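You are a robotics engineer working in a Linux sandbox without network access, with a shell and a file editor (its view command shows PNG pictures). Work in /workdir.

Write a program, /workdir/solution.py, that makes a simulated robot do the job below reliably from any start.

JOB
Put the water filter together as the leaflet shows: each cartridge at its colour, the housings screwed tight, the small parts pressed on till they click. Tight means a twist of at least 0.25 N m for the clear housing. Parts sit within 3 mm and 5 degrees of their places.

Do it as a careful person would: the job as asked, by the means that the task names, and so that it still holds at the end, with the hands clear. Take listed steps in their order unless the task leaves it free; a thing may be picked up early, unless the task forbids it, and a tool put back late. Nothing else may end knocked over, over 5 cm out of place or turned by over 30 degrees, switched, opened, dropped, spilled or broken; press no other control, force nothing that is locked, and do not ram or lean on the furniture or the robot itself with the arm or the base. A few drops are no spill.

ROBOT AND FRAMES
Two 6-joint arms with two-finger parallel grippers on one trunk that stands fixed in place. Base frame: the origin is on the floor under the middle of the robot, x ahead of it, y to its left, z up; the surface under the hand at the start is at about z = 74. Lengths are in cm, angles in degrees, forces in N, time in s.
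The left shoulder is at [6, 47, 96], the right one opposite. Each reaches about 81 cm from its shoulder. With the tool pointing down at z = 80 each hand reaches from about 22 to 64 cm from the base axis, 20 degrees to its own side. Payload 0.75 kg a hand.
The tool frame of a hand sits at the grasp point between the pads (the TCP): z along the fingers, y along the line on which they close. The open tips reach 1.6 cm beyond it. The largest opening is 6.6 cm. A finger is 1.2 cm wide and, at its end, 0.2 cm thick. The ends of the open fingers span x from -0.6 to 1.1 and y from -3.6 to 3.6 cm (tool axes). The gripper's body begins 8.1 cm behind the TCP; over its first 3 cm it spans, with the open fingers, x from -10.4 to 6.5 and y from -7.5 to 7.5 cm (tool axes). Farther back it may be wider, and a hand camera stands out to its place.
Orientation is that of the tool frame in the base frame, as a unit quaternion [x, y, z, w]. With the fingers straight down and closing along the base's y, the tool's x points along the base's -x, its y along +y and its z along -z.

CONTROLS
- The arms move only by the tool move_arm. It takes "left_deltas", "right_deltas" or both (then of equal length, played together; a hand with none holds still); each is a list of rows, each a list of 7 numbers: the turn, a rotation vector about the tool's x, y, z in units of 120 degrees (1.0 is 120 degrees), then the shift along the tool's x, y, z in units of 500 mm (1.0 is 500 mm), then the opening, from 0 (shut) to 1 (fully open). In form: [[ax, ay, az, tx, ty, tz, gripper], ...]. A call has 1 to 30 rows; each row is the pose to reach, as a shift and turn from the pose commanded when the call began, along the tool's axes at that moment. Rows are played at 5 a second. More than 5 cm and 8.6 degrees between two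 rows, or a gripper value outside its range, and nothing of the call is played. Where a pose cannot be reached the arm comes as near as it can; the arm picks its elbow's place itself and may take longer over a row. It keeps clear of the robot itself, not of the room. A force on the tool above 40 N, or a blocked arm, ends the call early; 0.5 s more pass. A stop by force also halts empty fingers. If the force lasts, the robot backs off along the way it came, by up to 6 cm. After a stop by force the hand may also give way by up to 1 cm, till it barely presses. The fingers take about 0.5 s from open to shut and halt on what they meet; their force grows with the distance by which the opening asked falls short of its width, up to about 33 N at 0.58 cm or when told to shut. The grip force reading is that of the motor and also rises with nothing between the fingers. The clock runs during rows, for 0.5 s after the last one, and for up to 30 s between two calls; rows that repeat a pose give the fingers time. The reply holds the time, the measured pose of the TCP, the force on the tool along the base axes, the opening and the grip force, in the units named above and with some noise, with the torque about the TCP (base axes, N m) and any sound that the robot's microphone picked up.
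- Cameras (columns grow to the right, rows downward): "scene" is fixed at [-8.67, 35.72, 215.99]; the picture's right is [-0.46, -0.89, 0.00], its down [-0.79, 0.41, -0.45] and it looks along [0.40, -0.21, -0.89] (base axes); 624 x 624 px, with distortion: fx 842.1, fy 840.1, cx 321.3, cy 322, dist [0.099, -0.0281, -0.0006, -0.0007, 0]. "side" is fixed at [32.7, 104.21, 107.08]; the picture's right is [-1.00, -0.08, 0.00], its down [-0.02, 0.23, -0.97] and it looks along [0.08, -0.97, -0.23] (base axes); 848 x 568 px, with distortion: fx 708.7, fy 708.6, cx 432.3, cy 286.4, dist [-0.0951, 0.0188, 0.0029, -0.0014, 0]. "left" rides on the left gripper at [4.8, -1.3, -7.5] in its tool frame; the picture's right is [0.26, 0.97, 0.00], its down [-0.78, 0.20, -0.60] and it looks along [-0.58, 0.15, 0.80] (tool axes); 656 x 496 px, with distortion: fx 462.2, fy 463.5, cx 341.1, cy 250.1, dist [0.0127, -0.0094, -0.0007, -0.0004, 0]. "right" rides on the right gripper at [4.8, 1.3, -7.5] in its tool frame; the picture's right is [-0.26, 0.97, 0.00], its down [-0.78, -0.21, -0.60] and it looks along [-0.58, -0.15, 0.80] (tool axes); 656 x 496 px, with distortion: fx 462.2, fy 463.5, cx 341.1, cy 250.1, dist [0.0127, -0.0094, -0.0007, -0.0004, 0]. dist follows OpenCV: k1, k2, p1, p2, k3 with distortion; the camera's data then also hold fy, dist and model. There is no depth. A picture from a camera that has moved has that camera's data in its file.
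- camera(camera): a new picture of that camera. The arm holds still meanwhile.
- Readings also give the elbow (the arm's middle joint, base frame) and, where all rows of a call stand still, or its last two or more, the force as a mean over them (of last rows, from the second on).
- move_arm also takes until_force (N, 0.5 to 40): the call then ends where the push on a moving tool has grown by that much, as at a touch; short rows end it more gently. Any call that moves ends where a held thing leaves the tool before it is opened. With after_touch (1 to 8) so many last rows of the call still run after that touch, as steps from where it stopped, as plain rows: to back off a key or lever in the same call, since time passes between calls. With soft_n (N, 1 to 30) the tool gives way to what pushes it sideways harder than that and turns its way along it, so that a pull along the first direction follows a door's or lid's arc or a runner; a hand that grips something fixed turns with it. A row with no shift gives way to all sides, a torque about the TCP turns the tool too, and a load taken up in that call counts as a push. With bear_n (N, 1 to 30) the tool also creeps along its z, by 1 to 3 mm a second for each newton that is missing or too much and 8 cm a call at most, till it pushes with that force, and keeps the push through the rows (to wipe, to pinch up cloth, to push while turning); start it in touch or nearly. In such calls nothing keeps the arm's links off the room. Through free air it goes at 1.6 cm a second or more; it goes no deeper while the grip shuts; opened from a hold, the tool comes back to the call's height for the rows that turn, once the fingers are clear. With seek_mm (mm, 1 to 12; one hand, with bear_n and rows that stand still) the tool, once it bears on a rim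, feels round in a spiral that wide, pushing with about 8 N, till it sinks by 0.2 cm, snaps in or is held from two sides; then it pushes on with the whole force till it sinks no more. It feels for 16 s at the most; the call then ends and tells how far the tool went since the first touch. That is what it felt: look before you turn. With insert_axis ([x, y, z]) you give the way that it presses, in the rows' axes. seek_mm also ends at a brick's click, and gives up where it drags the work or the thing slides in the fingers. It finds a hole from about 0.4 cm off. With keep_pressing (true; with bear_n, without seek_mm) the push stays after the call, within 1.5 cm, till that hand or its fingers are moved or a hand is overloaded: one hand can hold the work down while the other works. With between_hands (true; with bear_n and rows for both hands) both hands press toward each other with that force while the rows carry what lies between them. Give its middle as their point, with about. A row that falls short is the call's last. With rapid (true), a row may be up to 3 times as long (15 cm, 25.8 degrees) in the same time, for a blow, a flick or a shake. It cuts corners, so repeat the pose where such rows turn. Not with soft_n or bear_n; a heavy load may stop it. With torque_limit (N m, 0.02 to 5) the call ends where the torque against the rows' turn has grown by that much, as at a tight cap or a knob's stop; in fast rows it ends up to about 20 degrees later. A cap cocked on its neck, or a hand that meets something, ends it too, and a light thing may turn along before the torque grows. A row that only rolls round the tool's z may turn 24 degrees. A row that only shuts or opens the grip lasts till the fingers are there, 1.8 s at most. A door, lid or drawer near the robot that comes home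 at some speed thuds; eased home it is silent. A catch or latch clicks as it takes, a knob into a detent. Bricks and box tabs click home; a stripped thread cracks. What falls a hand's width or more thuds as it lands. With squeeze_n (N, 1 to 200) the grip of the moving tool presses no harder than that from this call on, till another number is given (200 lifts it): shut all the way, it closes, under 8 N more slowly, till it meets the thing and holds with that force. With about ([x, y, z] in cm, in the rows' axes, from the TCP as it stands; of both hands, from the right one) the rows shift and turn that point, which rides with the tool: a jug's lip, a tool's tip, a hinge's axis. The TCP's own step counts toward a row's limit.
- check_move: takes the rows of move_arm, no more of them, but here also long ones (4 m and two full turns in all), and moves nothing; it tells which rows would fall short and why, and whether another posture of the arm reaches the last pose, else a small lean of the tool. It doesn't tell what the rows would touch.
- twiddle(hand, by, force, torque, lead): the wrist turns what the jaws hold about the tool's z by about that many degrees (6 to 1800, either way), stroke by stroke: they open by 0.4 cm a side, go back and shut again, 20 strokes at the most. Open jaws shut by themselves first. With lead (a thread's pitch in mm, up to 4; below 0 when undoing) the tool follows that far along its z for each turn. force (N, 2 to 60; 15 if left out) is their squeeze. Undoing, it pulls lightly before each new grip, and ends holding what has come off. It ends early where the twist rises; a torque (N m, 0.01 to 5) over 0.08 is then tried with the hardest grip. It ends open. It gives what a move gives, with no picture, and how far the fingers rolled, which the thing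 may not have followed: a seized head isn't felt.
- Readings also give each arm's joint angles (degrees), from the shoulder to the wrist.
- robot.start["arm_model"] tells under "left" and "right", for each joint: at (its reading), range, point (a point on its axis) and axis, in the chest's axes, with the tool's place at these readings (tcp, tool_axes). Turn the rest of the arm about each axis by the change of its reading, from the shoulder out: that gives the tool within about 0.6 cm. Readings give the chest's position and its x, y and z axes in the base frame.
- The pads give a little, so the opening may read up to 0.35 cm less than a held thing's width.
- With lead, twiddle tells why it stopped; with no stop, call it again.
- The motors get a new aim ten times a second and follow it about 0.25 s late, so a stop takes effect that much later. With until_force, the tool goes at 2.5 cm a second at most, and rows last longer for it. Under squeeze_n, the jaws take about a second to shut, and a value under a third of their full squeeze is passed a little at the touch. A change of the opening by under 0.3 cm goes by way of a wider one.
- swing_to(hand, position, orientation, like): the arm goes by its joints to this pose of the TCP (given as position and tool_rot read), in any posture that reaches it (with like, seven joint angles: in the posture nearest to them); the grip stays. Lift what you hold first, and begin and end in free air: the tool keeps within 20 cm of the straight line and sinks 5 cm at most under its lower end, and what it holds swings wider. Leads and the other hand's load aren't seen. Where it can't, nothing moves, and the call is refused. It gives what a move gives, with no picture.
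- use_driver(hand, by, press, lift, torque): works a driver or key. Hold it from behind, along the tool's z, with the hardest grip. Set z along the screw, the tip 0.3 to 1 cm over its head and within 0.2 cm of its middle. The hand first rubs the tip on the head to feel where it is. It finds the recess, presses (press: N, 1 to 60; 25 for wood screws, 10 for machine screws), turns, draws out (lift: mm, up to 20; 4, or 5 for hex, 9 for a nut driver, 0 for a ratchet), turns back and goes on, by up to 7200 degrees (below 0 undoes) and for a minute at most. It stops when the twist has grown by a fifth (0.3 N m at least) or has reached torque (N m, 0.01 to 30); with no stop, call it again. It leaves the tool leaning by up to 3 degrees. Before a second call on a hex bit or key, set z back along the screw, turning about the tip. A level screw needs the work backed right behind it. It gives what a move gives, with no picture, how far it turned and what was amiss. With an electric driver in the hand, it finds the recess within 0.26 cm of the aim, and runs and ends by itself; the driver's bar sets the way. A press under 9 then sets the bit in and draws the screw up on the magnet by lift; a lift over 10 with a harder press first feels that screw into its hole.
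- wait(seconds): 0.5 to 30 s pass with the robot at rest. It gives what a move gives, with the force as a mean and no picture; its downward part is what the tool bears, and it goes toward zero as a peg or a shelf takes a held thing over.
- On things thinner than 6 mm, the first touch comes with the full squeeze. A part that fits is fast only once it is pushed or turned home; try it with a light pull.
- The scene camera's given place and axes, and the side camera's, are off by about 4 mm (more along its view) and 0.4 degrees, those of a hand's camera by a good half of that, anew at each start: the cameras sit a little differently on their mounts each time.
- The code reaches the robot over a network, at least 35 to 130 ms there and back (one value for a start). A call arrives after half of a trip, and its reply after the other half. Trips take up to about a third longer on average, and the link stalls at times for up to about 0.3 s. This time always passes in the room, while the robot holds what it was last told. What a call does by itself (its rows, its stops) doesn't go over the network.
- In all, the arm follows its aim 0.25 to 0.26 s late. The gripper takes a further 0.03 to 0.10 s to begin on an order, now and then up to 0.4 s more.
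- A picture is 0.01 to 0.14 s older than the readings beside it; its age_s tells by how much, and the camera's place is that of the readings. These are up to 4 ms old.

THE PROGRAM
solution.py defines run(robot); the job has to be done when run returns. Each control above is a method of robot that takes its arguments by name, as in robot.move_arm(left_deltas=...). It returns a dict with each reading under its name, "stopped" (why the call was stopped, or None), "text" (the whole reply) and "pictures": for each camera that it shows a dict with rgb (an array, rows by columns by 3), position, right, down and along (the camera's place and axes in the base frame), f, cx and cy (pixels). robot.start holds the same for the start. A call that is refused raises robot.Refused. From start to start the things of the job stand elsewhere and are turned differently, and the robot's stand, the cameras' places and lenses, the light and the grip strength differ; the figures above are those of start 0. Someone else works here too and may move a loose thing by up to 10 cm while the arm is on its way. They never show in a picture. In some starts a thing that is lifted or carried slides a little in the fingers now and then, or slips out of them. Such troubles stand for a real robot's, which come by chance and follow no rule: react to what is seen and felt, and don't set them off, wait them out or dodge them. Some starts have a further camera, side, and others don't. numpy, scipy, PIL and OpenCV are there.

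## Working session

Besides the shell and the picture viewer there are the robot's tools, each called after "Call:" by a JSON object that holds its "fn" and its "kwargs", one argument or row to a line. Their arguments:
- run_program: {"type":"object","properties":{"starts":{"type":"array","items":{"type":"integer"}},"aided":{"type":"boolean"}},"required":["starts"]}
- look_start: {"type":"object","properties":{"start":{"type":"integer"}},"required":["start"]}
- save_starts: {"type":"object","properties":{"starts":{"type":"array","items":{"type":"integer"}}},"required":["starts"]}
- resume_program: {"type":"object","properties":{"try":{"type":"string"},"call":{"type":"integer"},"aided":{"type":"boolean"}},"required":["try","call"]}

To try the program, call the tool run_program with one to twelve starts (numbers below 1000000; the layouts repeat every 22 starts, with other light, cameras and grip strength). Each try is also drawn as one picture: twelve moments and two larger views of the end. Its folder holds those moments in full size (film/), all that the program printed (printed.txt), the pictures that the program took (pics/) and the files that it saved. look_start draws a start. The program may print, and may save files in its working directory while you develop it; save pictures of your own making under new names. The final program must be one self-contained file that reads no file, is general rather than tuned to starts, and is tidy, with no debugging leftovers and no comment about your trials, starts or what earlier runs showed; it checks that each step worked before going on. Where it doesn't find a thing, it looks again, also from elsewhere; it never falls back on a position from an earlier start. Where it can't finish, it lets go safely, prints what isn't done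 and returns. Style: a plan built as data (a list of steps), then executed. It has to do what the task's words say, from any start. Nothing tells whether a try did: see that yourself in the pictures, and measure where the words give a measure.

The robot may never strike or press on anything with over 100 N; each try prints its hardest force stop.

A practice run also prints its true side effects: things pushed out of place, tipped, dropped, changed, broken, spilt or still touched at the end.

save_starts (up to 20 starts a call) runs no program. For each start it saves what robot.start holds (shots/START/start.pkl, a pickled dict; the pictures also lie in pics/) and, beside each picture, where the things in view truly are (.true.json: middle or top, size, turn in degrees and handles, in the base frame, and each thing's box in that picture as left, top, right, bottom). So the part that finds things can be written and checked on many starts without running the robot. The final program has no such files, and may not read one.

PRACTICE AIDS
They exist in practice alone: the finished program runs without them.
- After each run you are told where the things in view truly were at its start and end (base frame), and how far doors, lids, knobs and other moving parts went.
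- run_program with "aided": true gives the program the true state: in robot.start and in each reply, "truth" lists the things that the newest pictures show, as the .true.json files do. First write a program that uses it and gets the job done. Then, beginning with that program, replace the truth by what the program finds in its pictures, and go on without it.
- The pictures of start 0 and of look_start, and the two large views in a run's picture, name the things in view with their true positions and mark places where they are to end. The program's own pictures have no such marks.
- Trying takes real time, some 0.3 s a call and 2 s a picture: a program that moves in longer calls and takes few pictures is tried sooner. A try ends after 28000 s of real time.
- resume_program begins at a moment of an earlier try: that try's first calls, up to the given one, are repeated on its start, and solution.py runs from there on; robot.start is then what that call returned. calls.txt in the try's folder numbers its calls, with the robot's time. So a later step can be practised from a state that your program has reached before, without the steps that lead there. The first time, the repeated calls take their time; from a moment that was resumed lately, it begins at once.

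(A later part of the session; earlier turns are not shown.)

```bash
cd /workdir; cat src/i_plan.py
```

```text
# ---------------------------------------------------------------- keeping clear

def box_gap(*beyond):
    """The distance from a box, given how far points lie beyond each pair of its faces."""
    return np.sqrt(sum(np.maximum(d, 0) ** 2 for d in beyond)) + np.minimum(functools.reduce(np.maximum, beyond), 0)


def tube_gap(points, tubes):
    axis, length = unit(tubes[:, 3:6] - tubes[:, :3]), norm(tubes[:, 3:6] - tubes[:, :3])
    along = points @ axis.T - (tubes[:, :3] * axis).sum(1)
    apart = (points ** 2).sum(1)[:, None] - 2 * points @ tubes[:, :3].T + (tubes[:, :3] ** 2).sum(1)
    radial = np.sqrt(np.maximum(apart - along ** 2, 0))
    return box_gap(radial - tubes[:, 6], np.abs(along - length / 2) - length / 2).min(initial=9)


def finger_gap(points, opening):
    """The least distance of points in the tool frame from the fingers."""
    x, y, z = points[(np.abs(points - [0, 0, -3]) < [6, 9.5, 8]).all(1)].T
    low, high, inner, outer = (np.interp(-z, -FINGER[:, 0], FINGER[:, k]) for k in range(1, 5))
    side = np.abs(y) - opening / 2
    return box_gap(np.maximum(low - x, x - high), np.maximum(inner - side, side - outer),
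                   np.maximum(z - FINGER[0, 0], FINGER[-1, 0] - z)).min(initial=9)


def body_gap(points, hand):
    """The least distance of points in the tool frame from the rail, the bracket, the wrist and the camera."""
    x, y, z = points[(np.abs(points - [-2, 0, -15]) < [13, 11, 12]).all(1)].T
    y = y if hand == "right" else -y
    return min(gap.min(initial=9) for gap in (
        box_gap(np.abs(x) - np.interp(np.abs(y), [3, 7.5], [3.3, 2.2]), np.abs(y) - 7.5, np.abs(z + 9.6) - 1.5),
        box_gap(np.abs(x + 7) - 4, np.abs(y) - 2.2, np.abs(z + 11.75) - 2.25),
        box_gap(np.hypot(x, y) - 3.5, np.abs(z + 16.5) - 7),
        np.sqrt((x - 5.4) ** 2 + (y - 1.45) ** 2 + np.maximum(z + 8.3, 0) ** 2 + np.minimum(z + 11, 0) ** 2) - 1.4))


BODY_CORNERS = np.array([(x, side * y, z) for side in (-1, 1) for x, y, z in (
    (6.6, 2.0, -7.4), (6.8, 2.0, -11), (2.2, 7.5, -8.1), (-2.2, 7.5, -8.1), (-11, 2.2, -9.5), (-11, 2.2, -14))])


def heights(p, R, opening):
    """The lowest point of the fingers and of the gripper's body, for a pose or for a stack of poses."""
    fingers = np.array([finger_corners(opening, side) for side in (-1, 1)]).reshape(-1, 3)
    return [p[..., 2] + (R[..., 2, :] @ corners.T).min(-1) for corners in (fingers, BODY_CORNERS)]


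def forearm(hand, q):
    points = chain(hand, q)[2]
    return np.array([[*points[2], *points[3], 3.5, 0, 0, 1]])


def clearance(arm, q, points, floor, opening, load):
    """How far the arm, with the tubes that it carries, is from the points and the table in this posture."""
    p, R = forward(arm.hand, q + arm.offset)
    local, carried = (points - p) @ R, placed(load, (p, R))
    near = local[norm(local) < 19]
    slope = norm(unit(carried[:, 3:6] - carried[:, :3])[:, :2])
    lowest = (np.minimum(carried[:, 2], carried[:, 5]) - carried[:, 6] * slope).min(initial=200)
    return min(finger_gap(near, opening), body_gap(local, arm.hand), tube_gap(near, load),
               tube_gap(points[points[:, 2] > floor + 8], forearm(arm.hand, q + arm.offset)),
               min(lowest, *heights(p, R, opening)) - floor)


def raised(arm, q, level, back=0):
    """A posture with the tool turned the same way, but back along its fingers and at this height at least;
    it is drawn in as far as need be."""
    p, R = forward(arm.hand, q + arm.offset)
    p = p - back * R[:, 2]
    inward = unit((shoulder(arm.hand) - p) * [1, 1, 0])
    poses = ((p + max(level - p[2], 0) * UP + drawn * inward, R) for drawn in range(24))
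    return next((found for found in itertools.starmap(arm.solve, poses) if found is not None), q)


def route(arm, goal, points, floor, load):
    """Joint readings that lead to the goal, as low as the things on the table allow."""
    def gaps(path):
        return np.array([clearance(arm, q, points, floor, arm.opening, load) for q in path])

    ends, best = np.minimum(gaps([arm.q, goal]), 3), (np.inf,)
    for level, back in itertools.product((0, 85, 90, 95, 101, 107, 113), (0, 7)):
        stops = [arm.q, raised(arm, arm.q, 0, back), raised(arm, arm.q, level, back),
                 raised(arm, goal, level, back), raised(arm, goal, 0, back), goal]
        legs = [(a, b) for a, b in itertools.pairwise(stops) if np.abs(b - a).max() > 0.05] or [(arm.q, goal)]
        fine = [q for a, b in legs for q in arm.arc(a, b, 2.0, 7.0)]
        steps = np.arange(1, len(fine) + 1)
        wanted = np.minimum(np.minimum(ends[0] + 0.4 * steps, ends[1] + 0.4 * steps[::-1]) - 0.5, 2.8)
        best = min(best, (max((wanted - gaps(fine)).max(), 0), level, legs), key=lambda item: item[0])
        if best[0] == 0:
            break
    if best[0] > 1.6:
        raise Trouble("there is no clear way")
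    return [q for a, b in best[2] for q in arm.arc(a, b) + [b]][:-1]


# ---------------------------------------------------------------- choosing grasps

# Ways to hold each part: the height on it, its width there, the spot of the pads (x, z), and a cost.
GRIPS = {"seal": [(0.19, 5.86, 0.35, 1.0, 0), (0.19, 5.86, 0.66, 1.45, 3)],
         "cartridge": [(5.2, 3.9, 0.3, 0.6, 0), (6.5, 3.9, 0.3, 1.1, 2)],
         "end cap": [(1.95, 1.74, 0.42, 1.25, 0), (1.0, 3.4, 0.3, 1.0, 4)],
         "housing": [(7.2, 5.56, 0.3, 0.6, 0), (8.5, 5.56, 0.3, 0.9, 1)],
         "drain cap": [(1.3, 1.94, 0.3, 1.0, 0), (1.7, 1.94, 0.42, 1.3, 1)],
         "elbow": [(1.8, 2.34, 0.3, 0.9, 0), (2.3, 2.34, 0.42, 1.25, 1)],
         "spout": [(5.4, 0.8, 0.3, 0.6, 0), (2.3, 3.6, 0.3, 0.9, 1), (9.0, 0.8, 0.3, 0.6, 5)],
         "knob": [(1.5, 2.92, 0.3, 0.9, 0)],
         "post": [(0.55, 0.9, 0.42, 1.25, 0)]}
TILTS = (0, 10, 18, 26, 34, 41, 48, 55, 61, 72, 90, 125, -50, -125)
SPINS = np.arange(0, 360, 10)
TO_PICK, TO_LEAVE = 2.4, 1.2  # how much wider than the part the fingers open
LIFT = 3.5  # how far a part goes straight up from the table
REGRASP = 5.0  # the cost of setting a part down and taking it anew


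class Hold:
    """One way to hold a kind of part: the tool's poses in the part's frame, one for each spin round its axis."""

    def __init__(self, kind, grip, tilt):
        self.height, self.width, x, z, cost = grip
        self.kind, self.pad, self.tilt = kind, np.array([x, 0, z]), tilt
        self.R = np.array([tool_rot(spin, tilt) for spin in SPINS])
        self.p = self.height * UP - self.R @ self.pad
        own = shell(SHAPES[kind], 0.3)
        wider = own[(norm(own[:, :2]) > self.width / 2 + 0.15)]
        self.cost = np.full(len(SPINS), cost + min(((tilt - 28) / 24) ** 2, 3.0))
        for k, (p, R) in enumerate(zip(self.p, self.R)):
            fingers = min(finger_gap((wider - p) @ R + [0, 0, back], opening)
                          for back, opening in ((0, self.width), (2, self.opening(TO_LEAVE)), (4, FULL_OPENING)))
            body = body_gap((own - p) @ R, "right")
            self.cost[k] += cramp(min(5 * (fingers - 0.2 * (kind == "elbow")), body)) / 2

    def opening(self, more):
        return min(self.width + more, FULL_OPENING)

    def under(self, tool, pose):
        """How far the fingertips stand out under a seal in this pose, for the tool's pose or poses."""
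        return np.maximum(pose[0][2] - heights(*tool, self.width)[0], 0) * (self.kind == "seal")

    def letting_go(self, tool, pose):
        """The tool's pose or poses, raised till the fingertips are level with this pose of a seal."""
        return tool[0] + np.multiply.outer(self.under(tool, pose), UP), tool[1]


@functools.cache
def holds(kind):
    return [Hold(kind, grip, tilt) for grip in GRIPS[kind] for tilt in TILTS]


def cramp(gap):
    return 6 * max(1 - gap / 2.5, 0) ** 2 if gap > 0.25 else np.inf


def stand_costs(arm, hold, p, R, points, room, rise, more, enough=None, anywhere=False):
    """The cost of each of several tool poses at which a part is taken or left. The tool goes `rise` straight up
    with the part, and back along its fingers without it. Only the `enough` easiest poses that work are judged.
    With `anywhere`, the arm's reach is left out of account."""
    opening, floor = hold.opening(more), room.floor
    ground = np.where(beyond_base(room.base, p) < 0, room.base[0][2], floor)
    moves = [(p, opening), (p - 4 * R[:, :, 2], opening), (p + rise * UP, hold.width)]
    q = np.array([inverse(arm.hand, at, R) - arm.offset for at, _ in moves])
    tips, body = heights(p, R, opening)
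    cost = np.where((tips > ground - 0.2) & (body > floor + 0.5), 0.0 if anywhere else strain(q).max(0), np.inf)
    worked = 0
    for k in np.argsort(cost)[:np.isfinite(cost).sum()]:
        if worked == enough:
            cost[k] = np.inf
            continue
        above = points[points[:, 2] > min(tips[k], body[k] - 2.5) - 0.03]
        beside = above[:, 2] > max(tips[k] - 0.03, ground[k] + 0.01)
        link = NOTHING if anywhere else forearm(arm.hand, q[0, k] + arm.offset)
        gap = min(body[k] - floor, tube_gap(above[above[:, 2] > floor + 8], link))
        for at, width in moves:
            if gap > 0.25:
                local = (above - at[k]) @ R[k]
                gap = min(gap, 2.5 * finger_gap(local[beside], width), body_gap(local, arm.hand))
        cost[k] += cramp(gap)
        worked += gap > 1.8
    return cost


def nearby(points, pose):
    return points[norm((points - pose[0])[:, :2]) < 32]


def all_stands(arms, kind, room, pose, points, rise, more, leaving=False, every=False):
    """The costs of taking or leaving a part in this pose, by arm, hold and spin."""
    points, enough = nearby(points, pose), None if every or kind in POINTED else 2
    costs = np.full((len(arms), len(holds(kind)), len(SPINS)), np.inf)
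    for (i, arm), (j, hold) in itertools.product(enumerate(arms), enumerate(holds(kind))):
        if np.isfinite(hold.cost).any():
            tool = pose[0] + hold.p @ pose[1].T, pose[1] @ hold.R
            costs[i, j] = stand_costs(arm, hold, *(hold.letting_go(tool, pose) if leaving else tool),
                                      points, room, rise, more, enough)
    return costs
```

```bash
cd /workdir; cat src/j_ways.py; cat dev/live.py dev/launch.sh
```

```text
# ---------------------------------------------------------------- choosing ways

REST_AREAS = [(30, 5), (37, -5), (30, 24), (30, -24), (44, 46), (44, -30)]
LAST_RESORT = 45.0  # the cost of putting a part down on any free spot


def free_spots(room, step):
    """The spots of the table where a part may be put down, and how far they are from the nearest thing."""
    spots = room.open_table(step, 4.0)
    gap = cKDTree(room.points()[:, :2]).query(spots[:, :2])[0]
    free = (spots[:, 0] > 26) & (np.abs(spots[:, 1]) < 52) & (reach_to(spots) < 70) & (gap > 4.5)
    return spots[free], gap[free]


def rest_spots(room):
    """A free spot of the table in each of the areas where parts may be put down."""
    spots, gap = free_spots(room, 1.5)
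    worth = [np.minimum(gap, 10) - 0.3 * norm(spots[:, :2] - area) for area in REST_AREAS]
    return spots[np.unique(np.argmax(worth, 1))]


def round_about(points, kind, pose):
    """The points, less those on which a part in this pose sits."""
    return points[norm((points - pose[0])[:, :2]) > SHAPES[kind][:, 6].max() + 0.6]


def rise_from(kind):
    """How far a part goes straight up from its seat till it is clear."""
    return SEATS[kind].lip - SEATS[kind].leave + 1.5


def seat_stands(arms, room, step, points):
    pose = within(room.base, room.seat(step))
    return all_stands(arms, step.kind, room, pose, round_about(points, step.kind, pose), rise_from(step.kind),
                      TO_LEAVE, leaving=True)


def seat_cost(arms, room, step, snags=0.0):
    """How hard it is for the best hand and hold to get at the seat of a step, loose parts aside."""
    costs = seat_stands(arms, room, step, room.points(room.loose()))
    return (costs + [hold.cost for hold in holds(step.kind)] + snags).min()


class Journey:
    """The cheapest way of a loose part to the seat of a step: straight there, or by way of rests on the table,
    where it changes hands, hold or direction. Without a step it goes to a rest that is out of the way."""

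    def __init__(self, arms, room, part, step=None, ignored=()):
        self.room, self.part, self.step, self.start = room, part, step, part.pose
        kind, points = part.kind, room.points([part, *ignored])
        stands = functools.partial(all_stands, arms, kind, room, points=points, rise=LIFT, more=TO_PICK)
        upness = part.pose[1][2, 2]
        turns = [part.pose[1]] * bool(abs(upness) < 0.85) + lying(kind) * bool(upness < -0.3)
        self.rests, taking, leaving = [], [], []
        for spot in rest_spots(room):
            for pose in [(spot, np.eye(3))] + [resting(part.shape, rot_z(yaw) @ R, spot, room.floor)
                                               for R in turns for yaw in range(0, 360, 45)]:
                costs = stands(pose)
                left = stands(pose, leaving=True) if kind == "seal" else costs
                for k in range(len(SPINS) if kind in POINTED and pose[0] is spot else 1):
                    self.rests.append((pose[0], rot_z(SPINS[k]) @ pose[1]))
                    taking.append(np.roll(costs, -k, -1))
                    leaving.append(np.roll(left, -k, -1))
        taking, leaving = np.array(taking), np.array(leaving)
        own = np.array([hold.cost for hold in holds(kind)]) + part.snags
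        straight = onward = self.any_spin(seat_stands(arms, room, step, points) if step else taking[0] + np.inf)
        for _ in range(4):
            self.values = REGRASP + (taking + own + onward).min((1, 2, 3)) if step else self.in_the_way()
            onward = np.minimum(straight, self.any_spin((leaving + self.values[:, None, None, None]).min(0)))
        self.rise = max(LIFT, rise_from(kind) * (beyond_base(room.base, part.pose[0]) < 0))
        costs = stands(part.pose, rise=self.rise) + own + onward
        i, j, self.spin = best = np.unravel_index(costs.argmin(), costs.shape)
        self.arm, self.hold, self.cost = arms[i], holds(kind)[j], costs[best]
        self.straight = straight[best] == onward[best]
        self.snag = np.zeros((*costs.shape[:2], 1))
        self.snag[i, j] = 2.0

    def any_spin(self, costs):
        """The costs with the spin left free where the part is round."""
        return costs if self.part.kind in POINTED else np.broadcast_to(costs.min(-1, keepdims=True), costs.shape)

    def in_the_way(self):
        spots = np.array([pose[0] for pose in self.rests])
        return (np.maximum(25 - beyond_base(self.room.base, spots), 0) / 3
                + np.maximum(18 - norm(spots - self.part.pose[0]), 0))

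    def grasp(self, back=0.0):
        """The tool's pose in which it takes the part, or that far back along its fingers."""
        p, R = within(self.part.pose, (self.hold.p[self.spin], self.hold.R[self.spin]))
        return p - back * R[:, 2], R

    def spoilt(self):
        """Whether the part has turned out to lie so that a new journey is needed."""
        part, q = self.part, self.arm.solve(*self.grasp())
        if q is None or differ(part.pose, self.start, 1.2, 9):
            return True
        points = round_about(self.room.points([part]), part.kind, part.pose)
        points = points[points[:, 2] > min(part.pose[0][2], middle(part.shape, part.pose)[2]) + 1]
        note('room to grasp', clearance(self.arm, q, points, 0, self.hold.opening(TO_PICK), NOTHING))
        return clearance(self.arm, q, points, 0, self.hold.opening(TO_PICK), NOTHING) < -0.05

    def next_stop(self, held, to_seat):
        """The pose to which the part goes from the hand, as it truly lies there, and whether that is its seat.
        If it has slid so far that it cannot be set down straight, it is let go leaning."""
        kind, points, best = self.part.kind, self.room.points(), (np.inf,)
        clear = cKDTree(points[:, :2]).query([pose[0][:2] for pose in self.rests])[0] > 3.5
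        round_ = kind not in POINTED

        def spun(pose, free):
            return [(pose[0], pose[1] @ rot_z(spin)) for spin in (SPINS if free else [0])]

        stops = [(np.minimum(value, 30), spun(pose, round_), False)
                 for value, pose, ok in zip(self.values, self.rests, clear) if ok]
        stops += [(LAST_RESORT + max(8 - gap, 0), spun((spot, np.eye(3)), True), False)
                  for spot, gap in zip(*free_spots(self.room, 4.0))]
        for spot, tilt in itertools.product(rest_spots(self.room), (0, 20, 35, 50)):
            leaning = [resting(self.part.shape, tool_rot(way, tilt) @ held[1], spot, spot[2]) for way in SPINS]
            stops.append((2 * LAST_RESORT - 20 * leaning[0][1][2, 2], leaning, False))
        if to_seat and self.step and self.hold.under(tool_for(ORIGIN, held), ORIGIN) < 1.0:
            stops.append((0, spun(within(self.room.base, self.room.seat(self.step)), round_), True))
        for value, poses, final in sorted(stops, key=lambda stop: stop[0]):
            if value >= best[0]:
                break
            tools = [np.array(stack) for stack in zip(*[tool_for(pose, held) for pose in poses])]
            p, R = self.hold.letting_go(tools, poses[0])
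            around = round_about(nearby(points, poses[0]), kind, poses[0])
            costs = value + stand_costs(self.arm, self.hold, p, R, around, self.room,
                                        rise_from(kind) if final else LIFT, TO_LEAVE, 6)
            best = min(best, (costs.min(), poses[costs.argmin()], final), key=lambda stop: stop[0])
        if best[0] == np.inf:
            raise Trouble(f"there is no place for the {self.part.name}")
        note('next stop', best[0], best[1][0], best[2])
        return best[1:]


def choose_journey(arms, room, parts, step):
    """The cheapest journey of one of the parts to the seat, or of another part that is in its way."""
    best = min((Journey(arms, room, part, step) for part in parts), key=lambda journey: journey.cost)
    if best.cost > 14:
        ends = np.array([best.part.pose[0], within(room.base, room.seat(step))[0]])
        near = sorted((part for part in room.loose() if part is not best.part),
                      key=lambda part: norm((ends - part.pose[0])[:, :2]).min() - part.shape[:, 5].max())[:4]
        if Journey(arms, room, best.part, step, near).cost < best.cost - 1.5 * REGRASP:
            for k, other in enumerate(near):
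                if Journey(arms, room, best.part, step, near[:k + 1]).cost < best.cost - 1.5 * REGRASP:
                    return Journey(arms, room, other)
    return best


def viewpoints(arm, mount, marks, room, others, count):
    """One or two postures from which the hand's camera sees the marks well, from different sides."""
    azimuth, tilt, far = np.array(list(itertools.product(SPINS, (0, 12, 24, 36), (17, 22, 28, 36)))).T
    R = np.array([tool_rot(*angles) for angles in zip(azimuth, tilt)])
    along = R @ mount[1][:, 2]
    eyes = marks.mean(0) - far[:, None] * along
    q = inverse(arm.hand, eyes - R @ mount[0], R) - arm.offset
    cost = strain(q) + far / 8 + tilt / 30 + np.abs(q[:, 5]) / 90
    usable, points = np.argsort(cost)[:min(np.isfinite(cost).sum(), 160)], room.points()
    points = points[norm(points - marks.mean(0)) < 45]
    for k in usable:
        high = points[points[:, 2] > eyes[k, 2] - 14]
        cost[k] += cramp(clearance(arm, q[k], high, room.floor, FULL_OPENING, NOTHING) - 1.5)
        cost[k] += 8 * hidden(marks, eyes[k], others).mean()
    if not np.isfinite(cost[usable]).any():
        raise Trouble("there is no place to look from")
    apart = np.degrees(np.arccos(np.clip(along[usable] @ along[usable].T, -1, 1)))
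    pairs = cost[usable] + cost[usable, None] + (count - 1) * np.maximum(38 - apart, 0) / 6
    chosen = usable[list(np.unravel_index(pairs.argmin(), pairs.shape))]
    return sorted(q[chosen], key=lambda posture: np.abs(posture - arm.q).sum())[:count]


def turning_range(arms, room, pose, points):
    """The arm and the hold that turn a housing best, and the directions of the tool between which they do."""
    costs = all_stands(arms, "housing", room, pose, round_about(points, "housing", pose), 0, TO_PICK, every=True)
    best = (np.inf,)
    for (i, arm), (j, hold) in itertools.product(enumerate(arms), enumerate(holds("housing"))):
        q = inverse(arm.hand, pose[0] + hold.p, hold.R)
        smooth = np.abs(np.roll(q, -1, 0) - q).max(1) < 28
        for first, count in itertools.product(np.flatnonzero(np.isfinite(costs[i, j])), range(2, 10)):
            spins = (first + np.arange(count + 1)) % len(SPINS)
            if smooth[spins[:-1]].all():
                best = min(best, (costs[i, j, spins].max() + hold.cost[first] / 2 + 24 / count,
                                  arm, hold, SPINS[first] + 10 * count, SPINS[first]), key=lambda way: way[0])
    if best[0] == np.inf:
        raise Trouble("no hand can turn the housing")
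    note('turning range', best[0], best[1].hand, best[2].height, best[2].tilt, best[3:])
    return best[1:]


# ---------------------------------------------------------------- moving the base
# Here spots and directions on the table are complex numbers. A need is a set of spots in the base's frame,
# each with a limit: one of them has to lie within its limit of a shoulder.

ALL_SEATS = [(np.array([complex(*at)]), np.array([limit]))
             for spots, limit in ((SOCKETS, 70.5), (POSTS.values(), 73.5)) for at in spots]
PULL_WAYS = np.arange(0, 360, 20)
DRAG, GYRATION = 19.0, 13.0  # the base's friction on the table, and how far from its middle that acts


def flat(p):
    return p[..., 0] + 1j * p[..., 1]


def wrist_need(arms, room, step):
    """The spots over which a wrist can be while its hand fits the part of a step."""
    pose, wrists = within(room.base, room.seat(step)), [np.full((1, 3), 500.0)]
    points = round_about(nearby(room.points(room.loose()), pose), step.kind, pose)
    for hold in holds(step.kind):
        if 0 <= hold.tilt < 60:
            p, R = pose[0] + hold.p @ pose[1].T, pose[1] @ hold.R
            costs = stand_costs(arms[0], hold, p, R, points, room, rise_from(step.kind), TO_LEAVE, anywhere=True)
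            wrists.append((p - TOOL_LENGTH * R[:, :, 2])[costs + hold.cost < 7])
    wrists = np.vstack(wrists)
    return (flat((wrists - room.base[0]) @ room.base[1]),
            np.sqrt(np.maximum(57.0 ** 2 - (wrists[:, 2] - shoulder("left")[2]) ** 2, 0)))


def too_far(needs, centre, facing):
    """By how much the needs are missed, for a pose or for many poses of the base."""
    shoulders = [np.asarray((flat(shoulder(hand)) - centre) / facing)[..., None] for hand in HANDS]
    misses = [np.min([(np.abs(spots - at) - limits).min(-1) for at in shoulders], 0) for spots, limits in needs]
    return np.sqrt((np.maximum(misses, 0) ** 2).sum(0))


def dragged(centre, facing, at, shift):
    """The base's pose once a point of it is drawn a little way over the table."""
    lever = facing * at
    turn = (shift * np.conj(lever)).imag / (GYRATION ** 2 + np.abs(lever) ** 2)
    return centre + shift - 1j * turn * lever, facing * np.exp(1j * turn)


class Pull:
    """The first of a few pulls on bare posts that slide the base, clear of what is fixed, to meet the needs."""

    def __init__(self, arms, room, needs):
        start, points = (flat(room.base[0]), flat(room.base[1][:, 0])), room.points(room.loose())
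        posts = [at for at in POSTS.values() if not any(part.seat and part.step.at == at for part in room.parts)]
        poses = [(room.base[0] + room.base[1] @ [*at, 0], np.eye(3)) for at in posts]
        grips = np.array([self.efforts(arms, room.base, pose[0]) + [hold.cost for hold in holds("post")]
                          + all_stands(arms, "post", room, pose, round_about(points, "post", pose), 0, TO_PICK,
                                       every=True) for pose in poses])
        grips = grips.reshape(-1, *grips.shape[2:])
        handles = np.repeat([complex(*at) for at in posts], len(PULL_WAYS))
        ways = np.tile(np.exp(1j * np.radians(PULL_WAYS)), len(posts))
        low = room.fixed[(room.fixed[:, 2] < room.base[0][2]) & (beyond_base(room.base, room.fixed) < 24)]
        low = np.unique(flat(low).round())
        self.missed, first = self.search(needs, start, handles, ways, grips.min((1, 2, 3)), low)
        choice, self.length = divmod(first, 10) if first >= 0 else (0, 0)
        i, j, spin = np.unravel_index(grips[choice].argmin(), grips.shape[1:])
        self.arm, self.hold, self.post = arms[i], holds("post")[j], posts[choice // len(PULL_WAYS)]
        self.way = heading(PULL_WAYS[choice % len(PULL_WAYS)])
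        self.bases = [room.base]  # the base's poses, cm by cm
        for _ in range(self.length):
            start = dragged(*start, handles[choice], ways[choice])
            self.bases.append((np.array([start[0].real, start[0].imag, room.base[0][2]]),
                               rot_z(np.angle(start[1], deg=True))))
        self.grasp = self.hold.p[spin], self.hold.R[spin]

    def tool(self, base, back=0.0):
        p, R = self.grasp
        return base[0] + base[1] @ [*self.post, 0] + p - back * R[:, 2], R

    @staticmethod
    def efforts(arms, base, post):
        """The costs of pulling at a post, by way, arm and spin: the pads slip along their faces,
        and an arm is weak across its reach."""
        ways = np.exp(1j * np.radians(PULL_WAYS))
        force = DRAG / np.hypot(1, (ways * np.conj(flat(post - base[0]))).imag / GYRATION)
        across = np.array([force * (ways * np.conj(flat(unit(post - shoulder(arm.hand))))).imag for arm in arms]).T
        slip = 10 * np.maximum(np.abs(np.cos(np.radians(PULL_WAYS[:, None] - SPINS))) - 0.55, 0)
        return slip[:, None, None] + 0.6 * np.maximum(np.abs(across) - 6, 0)[..., None, None] ** 2

    @staticmethod
    def search(needs, start, handles, ways, costs, low):
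        """A beam search: what the best run of pulls leaves missed, and its first pull as 10 * choice + length."""
        def gap(centre, facing):
            local = (low - centre[..., None]) / facing[..., None]
            return np.maximum(np.abs(local.real) - BASE_SIZE[0] / 2, np.abs(local.imag) - BASE_SIZE[1] / 2).min(-1)

        centre, facing, spent, first = np.array(start[:1]), np.array(start[1:]), np.zeros(1), np.full(1, -1)
        least, best = min(gap(centre, facing)[0] - 0.05, 0.6), (too_far(needs, *start), too_far(needs, *start), -1)
        for _ in range(5):
            pose, cost, found = (centre[:, None], facing[:, None]), spent[:, None] + 0.15 + 0.06 * costs, []
            for length in range(1, 7):
                pose = dragged(*pose, handles, ways)
                cost = np.where(gap(*pose) > least, cost + 0.02, np.inf)
                code = np.where(first[:, None] < 0, 10 * np.arange(len(ways)) + length, first[:, None])
                found.append((*pose, cost, code, too_far(needs, *pose)))
            centre, facing, spent, first, missed = (np.ravel(column) for column in zip(*found))
            order = np.argsort(missed + spent)
            cells = np.c_[centre.real / 1.5, centre.imag / 1.5, np.angle(facing, deg=True) / 3][order].round()
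            keep = order[np.sort(np.unique(cells, axis=0, return_index=True)[1])[:30]]
            best = min(best, (missed[keep[0]] + spent[keep[0]], missed[keep[0]], first[keep[0]]))
            centre, facing, spent, first = centre[keep], facing[keep], spent[keep], first[keep]
        return best[1:]
# development only: logging, pictures and checkpoints round the real program
import all as A
from all import *
from hook import *
import hook,traceback,resource
ST=dict(robot=None,n=0)
def fmt(x):
    if isinstance(x,(float,np.floating)): return f'{x:.2f}'
    if isinstance(x,np.ndarray): return '['+' '.join(fmt(v) for v in x)+']'
    if isinstance(x,(tuple,list)): return '('+' '.join(fmt(v) for v in x)+')'
    return str(x)
def note(*a): say(f"{ST['robot'].n:4d}",*map(fmt,a))
def shot(v,Ts,name=''):
    im=bright(v); n=ST['robot'].n
    for T in Ts:
        for p in v.project(outline(v,T,np.vstack(Ts),6)[0]): cv2.circle(im,tuple((p*8).round().astype(int)),6,(255,0,255),-1,cv2.LINE_AA,3)
    cv2.imwrite(f'v{v.call:04d}_{name}.jpg',im[::-1,::-1])
A.note,A.shot=note,shot
_look=Lookout.look
def look(s):
    v=_look(s); v.call=s.robot.n
    d={k:x for k,x in v.__dict__.items() if k not in('clear','rgb')}; d['png']=cv2.imencode('.png',v.rgb)[1]; d['held']=s.held; d['part']=s.part and s.part.name; d['hand']=s.arm.hand
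    pickle.dump(d,open(f'w{v.call:04d}.pkl','wb')); return v
Lookout.look=look
_persist=A.persist
def persist(f,action,tries=12):
    step=getattr(action,'args',[None])[0]
    if f.room: checkpoint(f.robot,(f,ST.get('plan')),f'{step and tuple(step)} mem={resource.getrusage(0).ru_maxrss//1000} cpu={time.process_time():.0f}')
    if step and ST.get('until') and ST['until'](step): raise SystemError('stop here')
    if step and f.robot.truth and ST.get('truth'): pass
    return _persist(f,action,tries)
A.persist=persist
_mp=A.shut_in
def shut_in(arms,room,plan):
    e=_mp(arms,room,plan); ST['plan']=e+[s for s in plan if s not in e]; note('early',[s.kind for s in e]); return e
A.shut_in=shut_in
def go(robot,until=None,resume=None,only=None):
    robot=ST['robot']=Spy(robot); ST['until']=until
    try:
        if resume:
            f,plan=restore(robot,*resume); ST['plan']=plan
            if plan is None:
                plan=make_plan(f.room,('white','black','orange')); persist(f,f.draw_base_near); shut_in(f.arms,f.room,plan); plan=ST['plan']
            for step in plan:
                if any(p.seat and p.step==step for p in f.room.parts) or only and not only(step): continue
                persist(f,functools.partial(f.fit,step))
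            persist(f,f.park)
        else: A.run(robot)
    except BaseException as e: say(traceback.format_exc() if not isinstance(e,SystemError) else 'stopped'); print('ended by',repr(e))
    say(f'== end t={robot.t} real={time.time()-T0:.0f}')
#!/bin/bash
# usage: launch.sh 'arguments of go'   -- freezes the sources and writes a development solution.py
d=/workdir/frozen/$(date +%d%H%M%S); mkdir -p $d; cp /workdir/src/*.py $d
cat > /workdir/solution.py <<F
import sys,os; os.environ['SRC']='$d'; sys.path.insert(0,'/workdir/dev')
import live
def run(robot): live.go(robot,$1)
F
```

```bash
cd /workdir; cat dev/views.py dev/ck.py dev/ed.py dev/hook.py dev/all.py dev/py; cat src/c_view.py; ls runs/035_start200 | head -30; tail -40 runs/035_start200/log.txt
```

```text
# views of any camera call of a dev run
from ck import *
from calls import calls
def loader(run,f):
    C=calls(run); cams=[n for n,c in enumerate(C) if c[0]=='camera']
    fs=sorted([x for x in glob.glob(f'/workdir/runs/{run}/pics/*.png') if not os.path.basename(x).startswith('000')],key=lambda x:int(os.path.basename(x).split('_')[0]))
    assert len(fs)==len(cams),(len(fs),len(cams))
    def view(n):
        name=C[n][1]['camera']; pic=dict(C[n][2]['pictures'][name]); pic['rgb']=cv2.imread(fs[cams.index(n)])[...,::-1].copy()
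        v=View(pic)
        if name=='scene': v.p,v.white=v.p+f.scene_shift,f.scene_white; return v
        arm=f.arms[HANDS.index(name)]; arm.read(next(C[k][2] for k in range(n,0,-1) if name+'_joint angles' in C[k][2]))
        v.opening,v.q,v.as_read=arm.opening,arm.q,(v.p,v.R); f.cameras[arm].place(v); return v
    return view,[(n,C[n][1]['camera']) for n in cams]
import sys,glob,re; sys.path.insert(0,'/workdir/dev')
import all as A
from all import *
def ck(run,n=None):
    d=glob.glob(f'/workdir/runs/{run}')[0]; ns=sorted(int(f.split('_')[-1][:-4]) for f in glob.glob(d+'/ck_*.pkl')); k=max(x for x in ns if n is None or x<=n)
    class U(pickle.Unpickler):
        def persistent_load(s,i): return None
    f=U(open(f'{d}/ck_{k}.pkl','rb')).load()[0]
    for p in f.room.parts:
        p.shape=SHAPES[p.kind]
        if not hasattr(p,'strayed'): p.strayed=False; p.missed_at=[]; p.snags=0.
    return f
def log(run): return open(f'/workdir/runs/{run}/log.txt').read().split('\n')
def ws(run): return sorted(int(f[-8:-4]) for f in glob.glob(f'/workdir/runs/{run}/w*.pkl'))
def sub(f,a,b,n=1):
    f='/workdir/src/'+[x for x in __import__('os').listdir('/workdir/src') if x.startswith(f)][0]
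    s=open(f).read(); assert a in s,(f,a); open(f,'w').write(s.replace(a,b,n))
def between(f,a,b,new):
    f='/workdir/src/'+[x for x in __import__('os').listdir('/workdir/src') if x.startswith(f)][0]
    s=open(f).read(); i=s.index(a); j=s.index(b,i) if b else len(s); open(f,'w').write(s[:i]+new+s[j:])
# development only: logs every call of the robot
import pickle,time,glob,io,os,numpy as np
_f=open('log.txt','w'); T0=time.time()
np.set_printoptions(precision=2,suppress=True,linewidth=220)
def say(*a): print(*a,file=_f,flush=True)
class Spy:
    def __init__(s,r): s._r=r; s.start=r.start; s.Refused=r.Refused; s.n=0; s.t=r.start.get('time_s',0); s.last=r.start; s.truth=r.start.get('truth'); s.out=open('calls.pkl','wb'); s.keep('start',{},r.start)
    def keep(s,name,kw,o):
        pickle.dump((name,kw,{k:({c:{a:b for a,b in d.items() if a!='rgb'} for c,d in v.items()} if k=='pictures' else v) for k,v in o.items()}),s.out); s.out.flush()
    def __getattr__(s,name):
        f=getattr(s._r,name)
        def g(**kw):
            o=f(**kw); s.n+=1; s.keep(name,kw,o); s.t=o.get('time_s',s.t); s.last=o; s.truth=o.get('truth',s.truth)
            extra=[l for l in o['text'].split('\n') if not l.startswith(('left_','right_','chest','time_s','truth')) and 'joints allow' not in l]
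            if extra and name!='camera': say(f'   [{s.n} t={s.t}]',' | '.join(extra)[:400])
            return o
        return g
class _P(pickle.Pickler):
    def persistent_id(s,o): return 'robot' if isinstance(o,Spy) else None
def checkpoint(robot,state,name=''):
    with open(f'ck_{robot.n}.pkl','wb') as f: _P(f).dump(state)
    say(f'== checkpoint {robot.n} t={robot.t} real={time.time()-T0:.0f} {name}')
def restore(robot,run,n):
    class U(pickle.Unpickler):
        def persistent_load(s,i): return robot
    robot.n=n
    return U(open(f'/workdir/runs/{run}/ck_{n}.pkl','rb')).load()
# development only: loads the source parts into this module
import glob as _g, pickle, time, sys, json, types, os
_SRC=os.environ.get('SRC','/workdir/src')
def note(*a): pass
def shot(*a): pass
for _f in sorted(_g.glob(_SRC+'/*.py')): exec(compile(open(_f).read(),_f,'exec'))
np.set_printoptions(precision=2,suppress=True,linewidth=220)
def bright(v,g=.75): return np.clip((v.rgb/np.asarray(v.white))**g*235,0,255).astype(np.uint8)[...,::-1].copy()
def loadw(run,n):
    d=pickle.load(open(_g.glob(f'/workdir/runs/{run}*/w{n:04d}.pkl')[0],'rb')); v=View.__new__(View); v.__dict__.update(d); v.rgb=cv2.imdecode(d['png'],1)
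    hid=np.zeros(v.rgb.shape[:2],np.uint8); p,R=v.tool
    for side in (-1,1):
        for a,b in itertools.pairwise(finger_corners(v.opening,side)): cv2.fillConvexPoly(hid,cv2.convexHull(v.project(p+np.linspace(a,b,5).reshape(-1,3)@R.T).round().astype(np.int32)),1)
    v.clear=1-cv2.dilate(hid,np.ones((7,7),np.uint8)).astype(np.float32); return v
def over(v,Ts,text=''):
    im=bright(v)
    for T in Ts:
        for p in v.project(outline(v,T,np.vstack(Ts),6)[0]): cv2.circle(im,tuple((p*8).round().astype(int)),8,(255,0,255),-1,cv2.LINE_AA,3)
    im=im[::-1,::-1].copy(); cv2.putText(im,text,(5,20),0,.6,(0,255,255),2); return im
def sheet(ims,cols,name='/workdir/pics/s.png'):
    ims=list(ims)
    while len(ims)%cols: ims.append(ims[0]*0)
    cv2.imwrite(name,np.vstack([np.hstack(ims[i:i+cols]) for i in range(0,len(ims),cols)]))
#!/bin/bash
OMP_NUM_THREADS=1 OPENBLAS_NUM_THREADS=1 PYTHONPATH=/workdir/dev:$PYTHONPATH exec python "$@"


# ---------------------------------------------------------------- pictures

class View:
    """A picture, its lens and the pose of its camera."""

    def __init__(self, picture):
        self.rgb = picture["rgb"]
        self.focal = np.array([picture["f"], picture.get("fy", picture["f"])])
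        self.centre = np.array([picture["cx"], picture["cy"]])
        self.dist = np.array(picture.get("dist", np.zeros(5)), float)
        self.p = np.array(picture["position"], float)
        u, _, vt = np.linalg.svd(np.array([picture["right"], picture["down"], picture["along"]]).T)
        self.R = u @ vt
        self.size = np.array(self.rgb.shape[1::-1])
        self.clear = np.ones(self.rgb.shape[:2], np.float32)  # 0 where the fingers hide the room
        self.white = np.full(3, np.percentile(self.rgb, 97))

    def project(self, points):
        c = (np.asarray(points) - self.p) @ self.R
        xy = np.clip(c[..., :2] / np.maximum(c[..., 2:], 0.05), -1.6, 1.6)
        x, y, r = xy[..., 0], xy[..., 1], (xy ** 2).sum(-1)
        k1, k2, p1, p2, _ = self.dist
        s = 1 + k1 * r + k2 * r * r
        bent = np.stack([x * s + 2 * p1 * x * y + p2 * (r + 2 * x * x),
                         y * s + p1 * (r + 2 * y * y) + 2 * p2 * x * y], -1)
        return bent * self.focal + self.centre

    def slopes(self, pixels):
        K = np.array([[self.focal[0], 0, self.centre[0]], [0, self.focal[1], self.centre[1]], [0, 0, 1]])
        return cv2.undistortPoints(np.asarray(pixels, float).reshape(-1, 1, 2), K, self.dist).reshape(-1, 2)

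    def sample(self, image, pixels):
        """The image's values at these pixels; zero outside it."""
        flat = np.asarray(pixels, np.float32).reshape(-1, 2)
        padded = np.resize(flat, (len(flat) // 500 + 1, 500, 2))
        values = cv2.remap(image, padded, None, cv2.INTER_LINEAR)
        return values.reshape(-1, *image.shape[2:])[:len(flat)].reshape(*pixels.shape[:-1], *image.shape[2:])

    def tones(self):
        """The picture with the white of the filter's base as 1."""
        return cv2.GaussianBlur((self.rgb / self.white).astype(np.float32), (0, 0), 0.7)

    def hues(self):
        """For each pixel the logarithms of red to green, of blue to green and of the brightness."""
        r, g, b = np.log(self.tones + 0.02).transpose(2, 0, 1)
        return np.dstack([r - g, b - g, np.maximum(np.maximum(r, g), b)])

    def tints(self):
        return cv2.GaussianBlur(self.hues[..., :2] * 2.5, (0, 0), 0.8)

    def grain(self):
        """For each pixel how clear an edge runs through it, as a vector at twice the angle of its normal."""
        gx, gy = (cv2.Sobel(self.tones, cv2.CV_32F, k, 1 - k, scale=1 / 8) for k in (1, 0))
        xx, xy, yy = (gx * gx).sum(2), (gx * gy).sum(2), (gy * gy).sum(2)
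        return np.dstack([xx - yy, 2 * xy]) * (self.clear / (xx + yy + 0.015 ** 2))[..., None]

    def likeness(self, colour, pixels=None):
        """How much like a colour (its hues from and to) the pixels are, from 0 to 1."""
        hues = self.hues if pixels is None else self.sample(self.hues, pixels)
        beyond = np.maximum(np.maximum(colour[0] - hues, hues - colour[1]), 0) / [0.05, 0.06, 0.2]
        return np.exp(-0.5 * (beyond ** 2).sum(-1)).astype(np.float32)

    def normals(self, points, tangents):
        """Pixels of points on edges, and the directions across those edges."""
        pixels = self.project(points)
        t = self.project(points + 0.01 * tangents) - pixels
        return pixels, t[:, ::-1] * [1, -1] / (norm(t)[:, None] + 1e-9)

    def edges(self, pixels, across, reach, image, masked=True):
        """How far along `across` the best edge lies from each pixel, and how clear it is (0 to 1)."""
        steps = np.arange(-reach - 1.5, reach + 1.6, 0.5)
        spots = pixels[:, None] + across[:, None] * steps[:, None]
        profile = self.sample(image, spots)
        change = norm(profile[:, 4:] - profile[:, :-4])
        peak = (change[:, 1:-1] >= change[:, :-2]) & (change[:, 1:-1] > change[:, 2:])
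        worth = peak * np.sqrt(change[:, 1:-1]) * np.exp(-0.7 * (steps[3:-3] / reach) ** 2)
        rows, best = np.arange(len(pixels)), worth.argmax(1)
        a, b, c = (change[rows, best + k] for k in range(3))
        found = steps[3:-3][best] + 0.25 * (a - c) / np.minimum(a - 2 * b + c, -1e-6) * peak[rows, best]
        seen = self.sample(self.clear if masked else np.ones_like(self.clear), spots).min(1) > 0.99
        return found, peak[rows, best] * seen * np.clip(b / 0.08 - 0.25, 0, 1)


def refine(misses, weights, x, home, spread, scale, rounds=3):
    """Robust least squares: the misses are in pixels; x stays within about `spread` of `home`."""
    for _ in range(rounds):
        r = misses(x)
        J = np.array([(misses(x + 1e-3 * e) - r) / 1e-3 for e in np.eye(len(x))]).T
        w = weights / (1 + (r / scale) ** 2) ** 2
        information = J.T @ (J * w[:, None]) + np.diag(1 / spread ** 2)
        x = x - np.linalg.solve(information, J.T @ (w * r) + (x - home) / spread ** 2)
    return x, information
calls.pkl
calls.txt
ck_1063.pkl
ck_108.pkl
ck_146.pkl
ck_179.pkl
ck_211.pkl
ck_243.pkl
ck_273.pkl
ck_332.pkl
ck_368.pkl
ck_404.pkl
ck_44.pkl
ck_567.pkl
ck_740.pkl
film
film.png
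log.txt
pics
printed.txt
solution.py
v0050_locate.jpg
v0054_locate.jpg
v0060_held.jpg
v0076_locate.jpg
v0080_locate.jpg
v0089_held.jpg
v0092_held.jpg
v0101_held.jpg
v0106_seated.jpg
 825 pick clear housing [59.76 -73.99 74.56] left 7.20 0 0 inf False
 829 any slant 0.18 0.34
 829 locate clear housing [-9.70 3.69 -2.62] [-19.51 4.79 178.17] 0.34 0.59 1.00
 829 TROUBLE no hand can bring the clear housing there
 834 pick clear housing [50.06 -70.30 71.94] left 7.20 0 0 inf False
 838 any slant 0.36 0.32
 838 locate clear housing [0.33 2.30 -0.12] [0.58 -6.47 0.85] 0.36 0.38 1.00
 838 TROUBLE no hand can bring the clear housing there
 843 pick clear housing [50.39 -68.00 71.81] left 7.20 0 0 inf False
 847 any slant 0.35 0.32
 847 locate clear housing [0.09 -0.25 -0.13] [-0.57 -0.22 -1.01] 0.35 0.34 1.00
 847 TROUBLE no hand can bring the clear housing there
 852 pick clear housing [50.49 -68.25 71.68] left 7.20 0 0 inf False
 856 any slant 0.31 0.32
 856 locate clear housing [0.35 0.84 0.07] [0.07 -7.78 -0.01] 0.31 0.33 1.00
 856 TROUBLE no hand can bring the clear housing there
 861 pick clear housing [50.84 -67.42 71.75] left 7.20 0 0 inf False
 865 any slant 0.22 0.28
 865 locate clear housing [8.61 3.19 3.46] [44.35 -6.67 -172.63] 0.28 0.52 1.00
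 865 TROUBLE the clear housing is not where it was
 870 found clear housing 0.43 ([48.32 -70.86 76.90] [0.97 0.26 0.00] 15.00)
 888 sought clear housing 0.21 ([54.40 -45.45 74.03] [0.00 0.00 1.00])
 907 sought clear housing 0.27 ([55.44 2.52 77.75] [0.00 0.00 1.00])
 933 sought clear housing 0.27 ([55.44 2.52 77.75] [0.00 0.00 1.00])
 960 sought clear housing 0.46 ([53.68 -64.25 76.90] [-0.00 -1.00 0.00])
 960 pick clear housing [53.68 -64.25 76.90] left 7.20 0 0 inf False
 964 any slant 0.25 0.23
 964 locate clear housing [-0.63 0.61 0.26] [-1.28 0.00 -0.22] 0.25 0.38 1.00
 964 TROUBLE the clear housing is not where it was
 969 found clear housing 0.51 ([48.15 -64.00 76.90] [1.00 0.00 0.00] 0.00)
 987 sought clear housing 0.21 ([54.40 -45.45 74.03] [0.00 0.00 1.00])
1006 sought clear housing 0.27 ([55.44 2.52 77.75] [0.00 0.00 1.00])
1032 sought clear housing 0.27 ([55.44 2.52 77.75] [0.00 0.00 1.00])
1059 sought clear housing 0.41 ([61.38 -72.38 76.90] [-1.00 0.00 0.00])
1059 pick clear housing [61.38 -72.38 76.90] left 7.20 0 0 inf False
1063 any slant 0.19 0.19
1063 locate clear housing [-0.56 0.53 0.57] [0.02 0.99 -1.09] 0.19 0.42 1.00
1063 TROUBLE the clear housing is not where it was
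== checkpoint 1063 t=2299.4 real=3586 None mem=327 cpu=756
== end t=2324.5 real=3605
```

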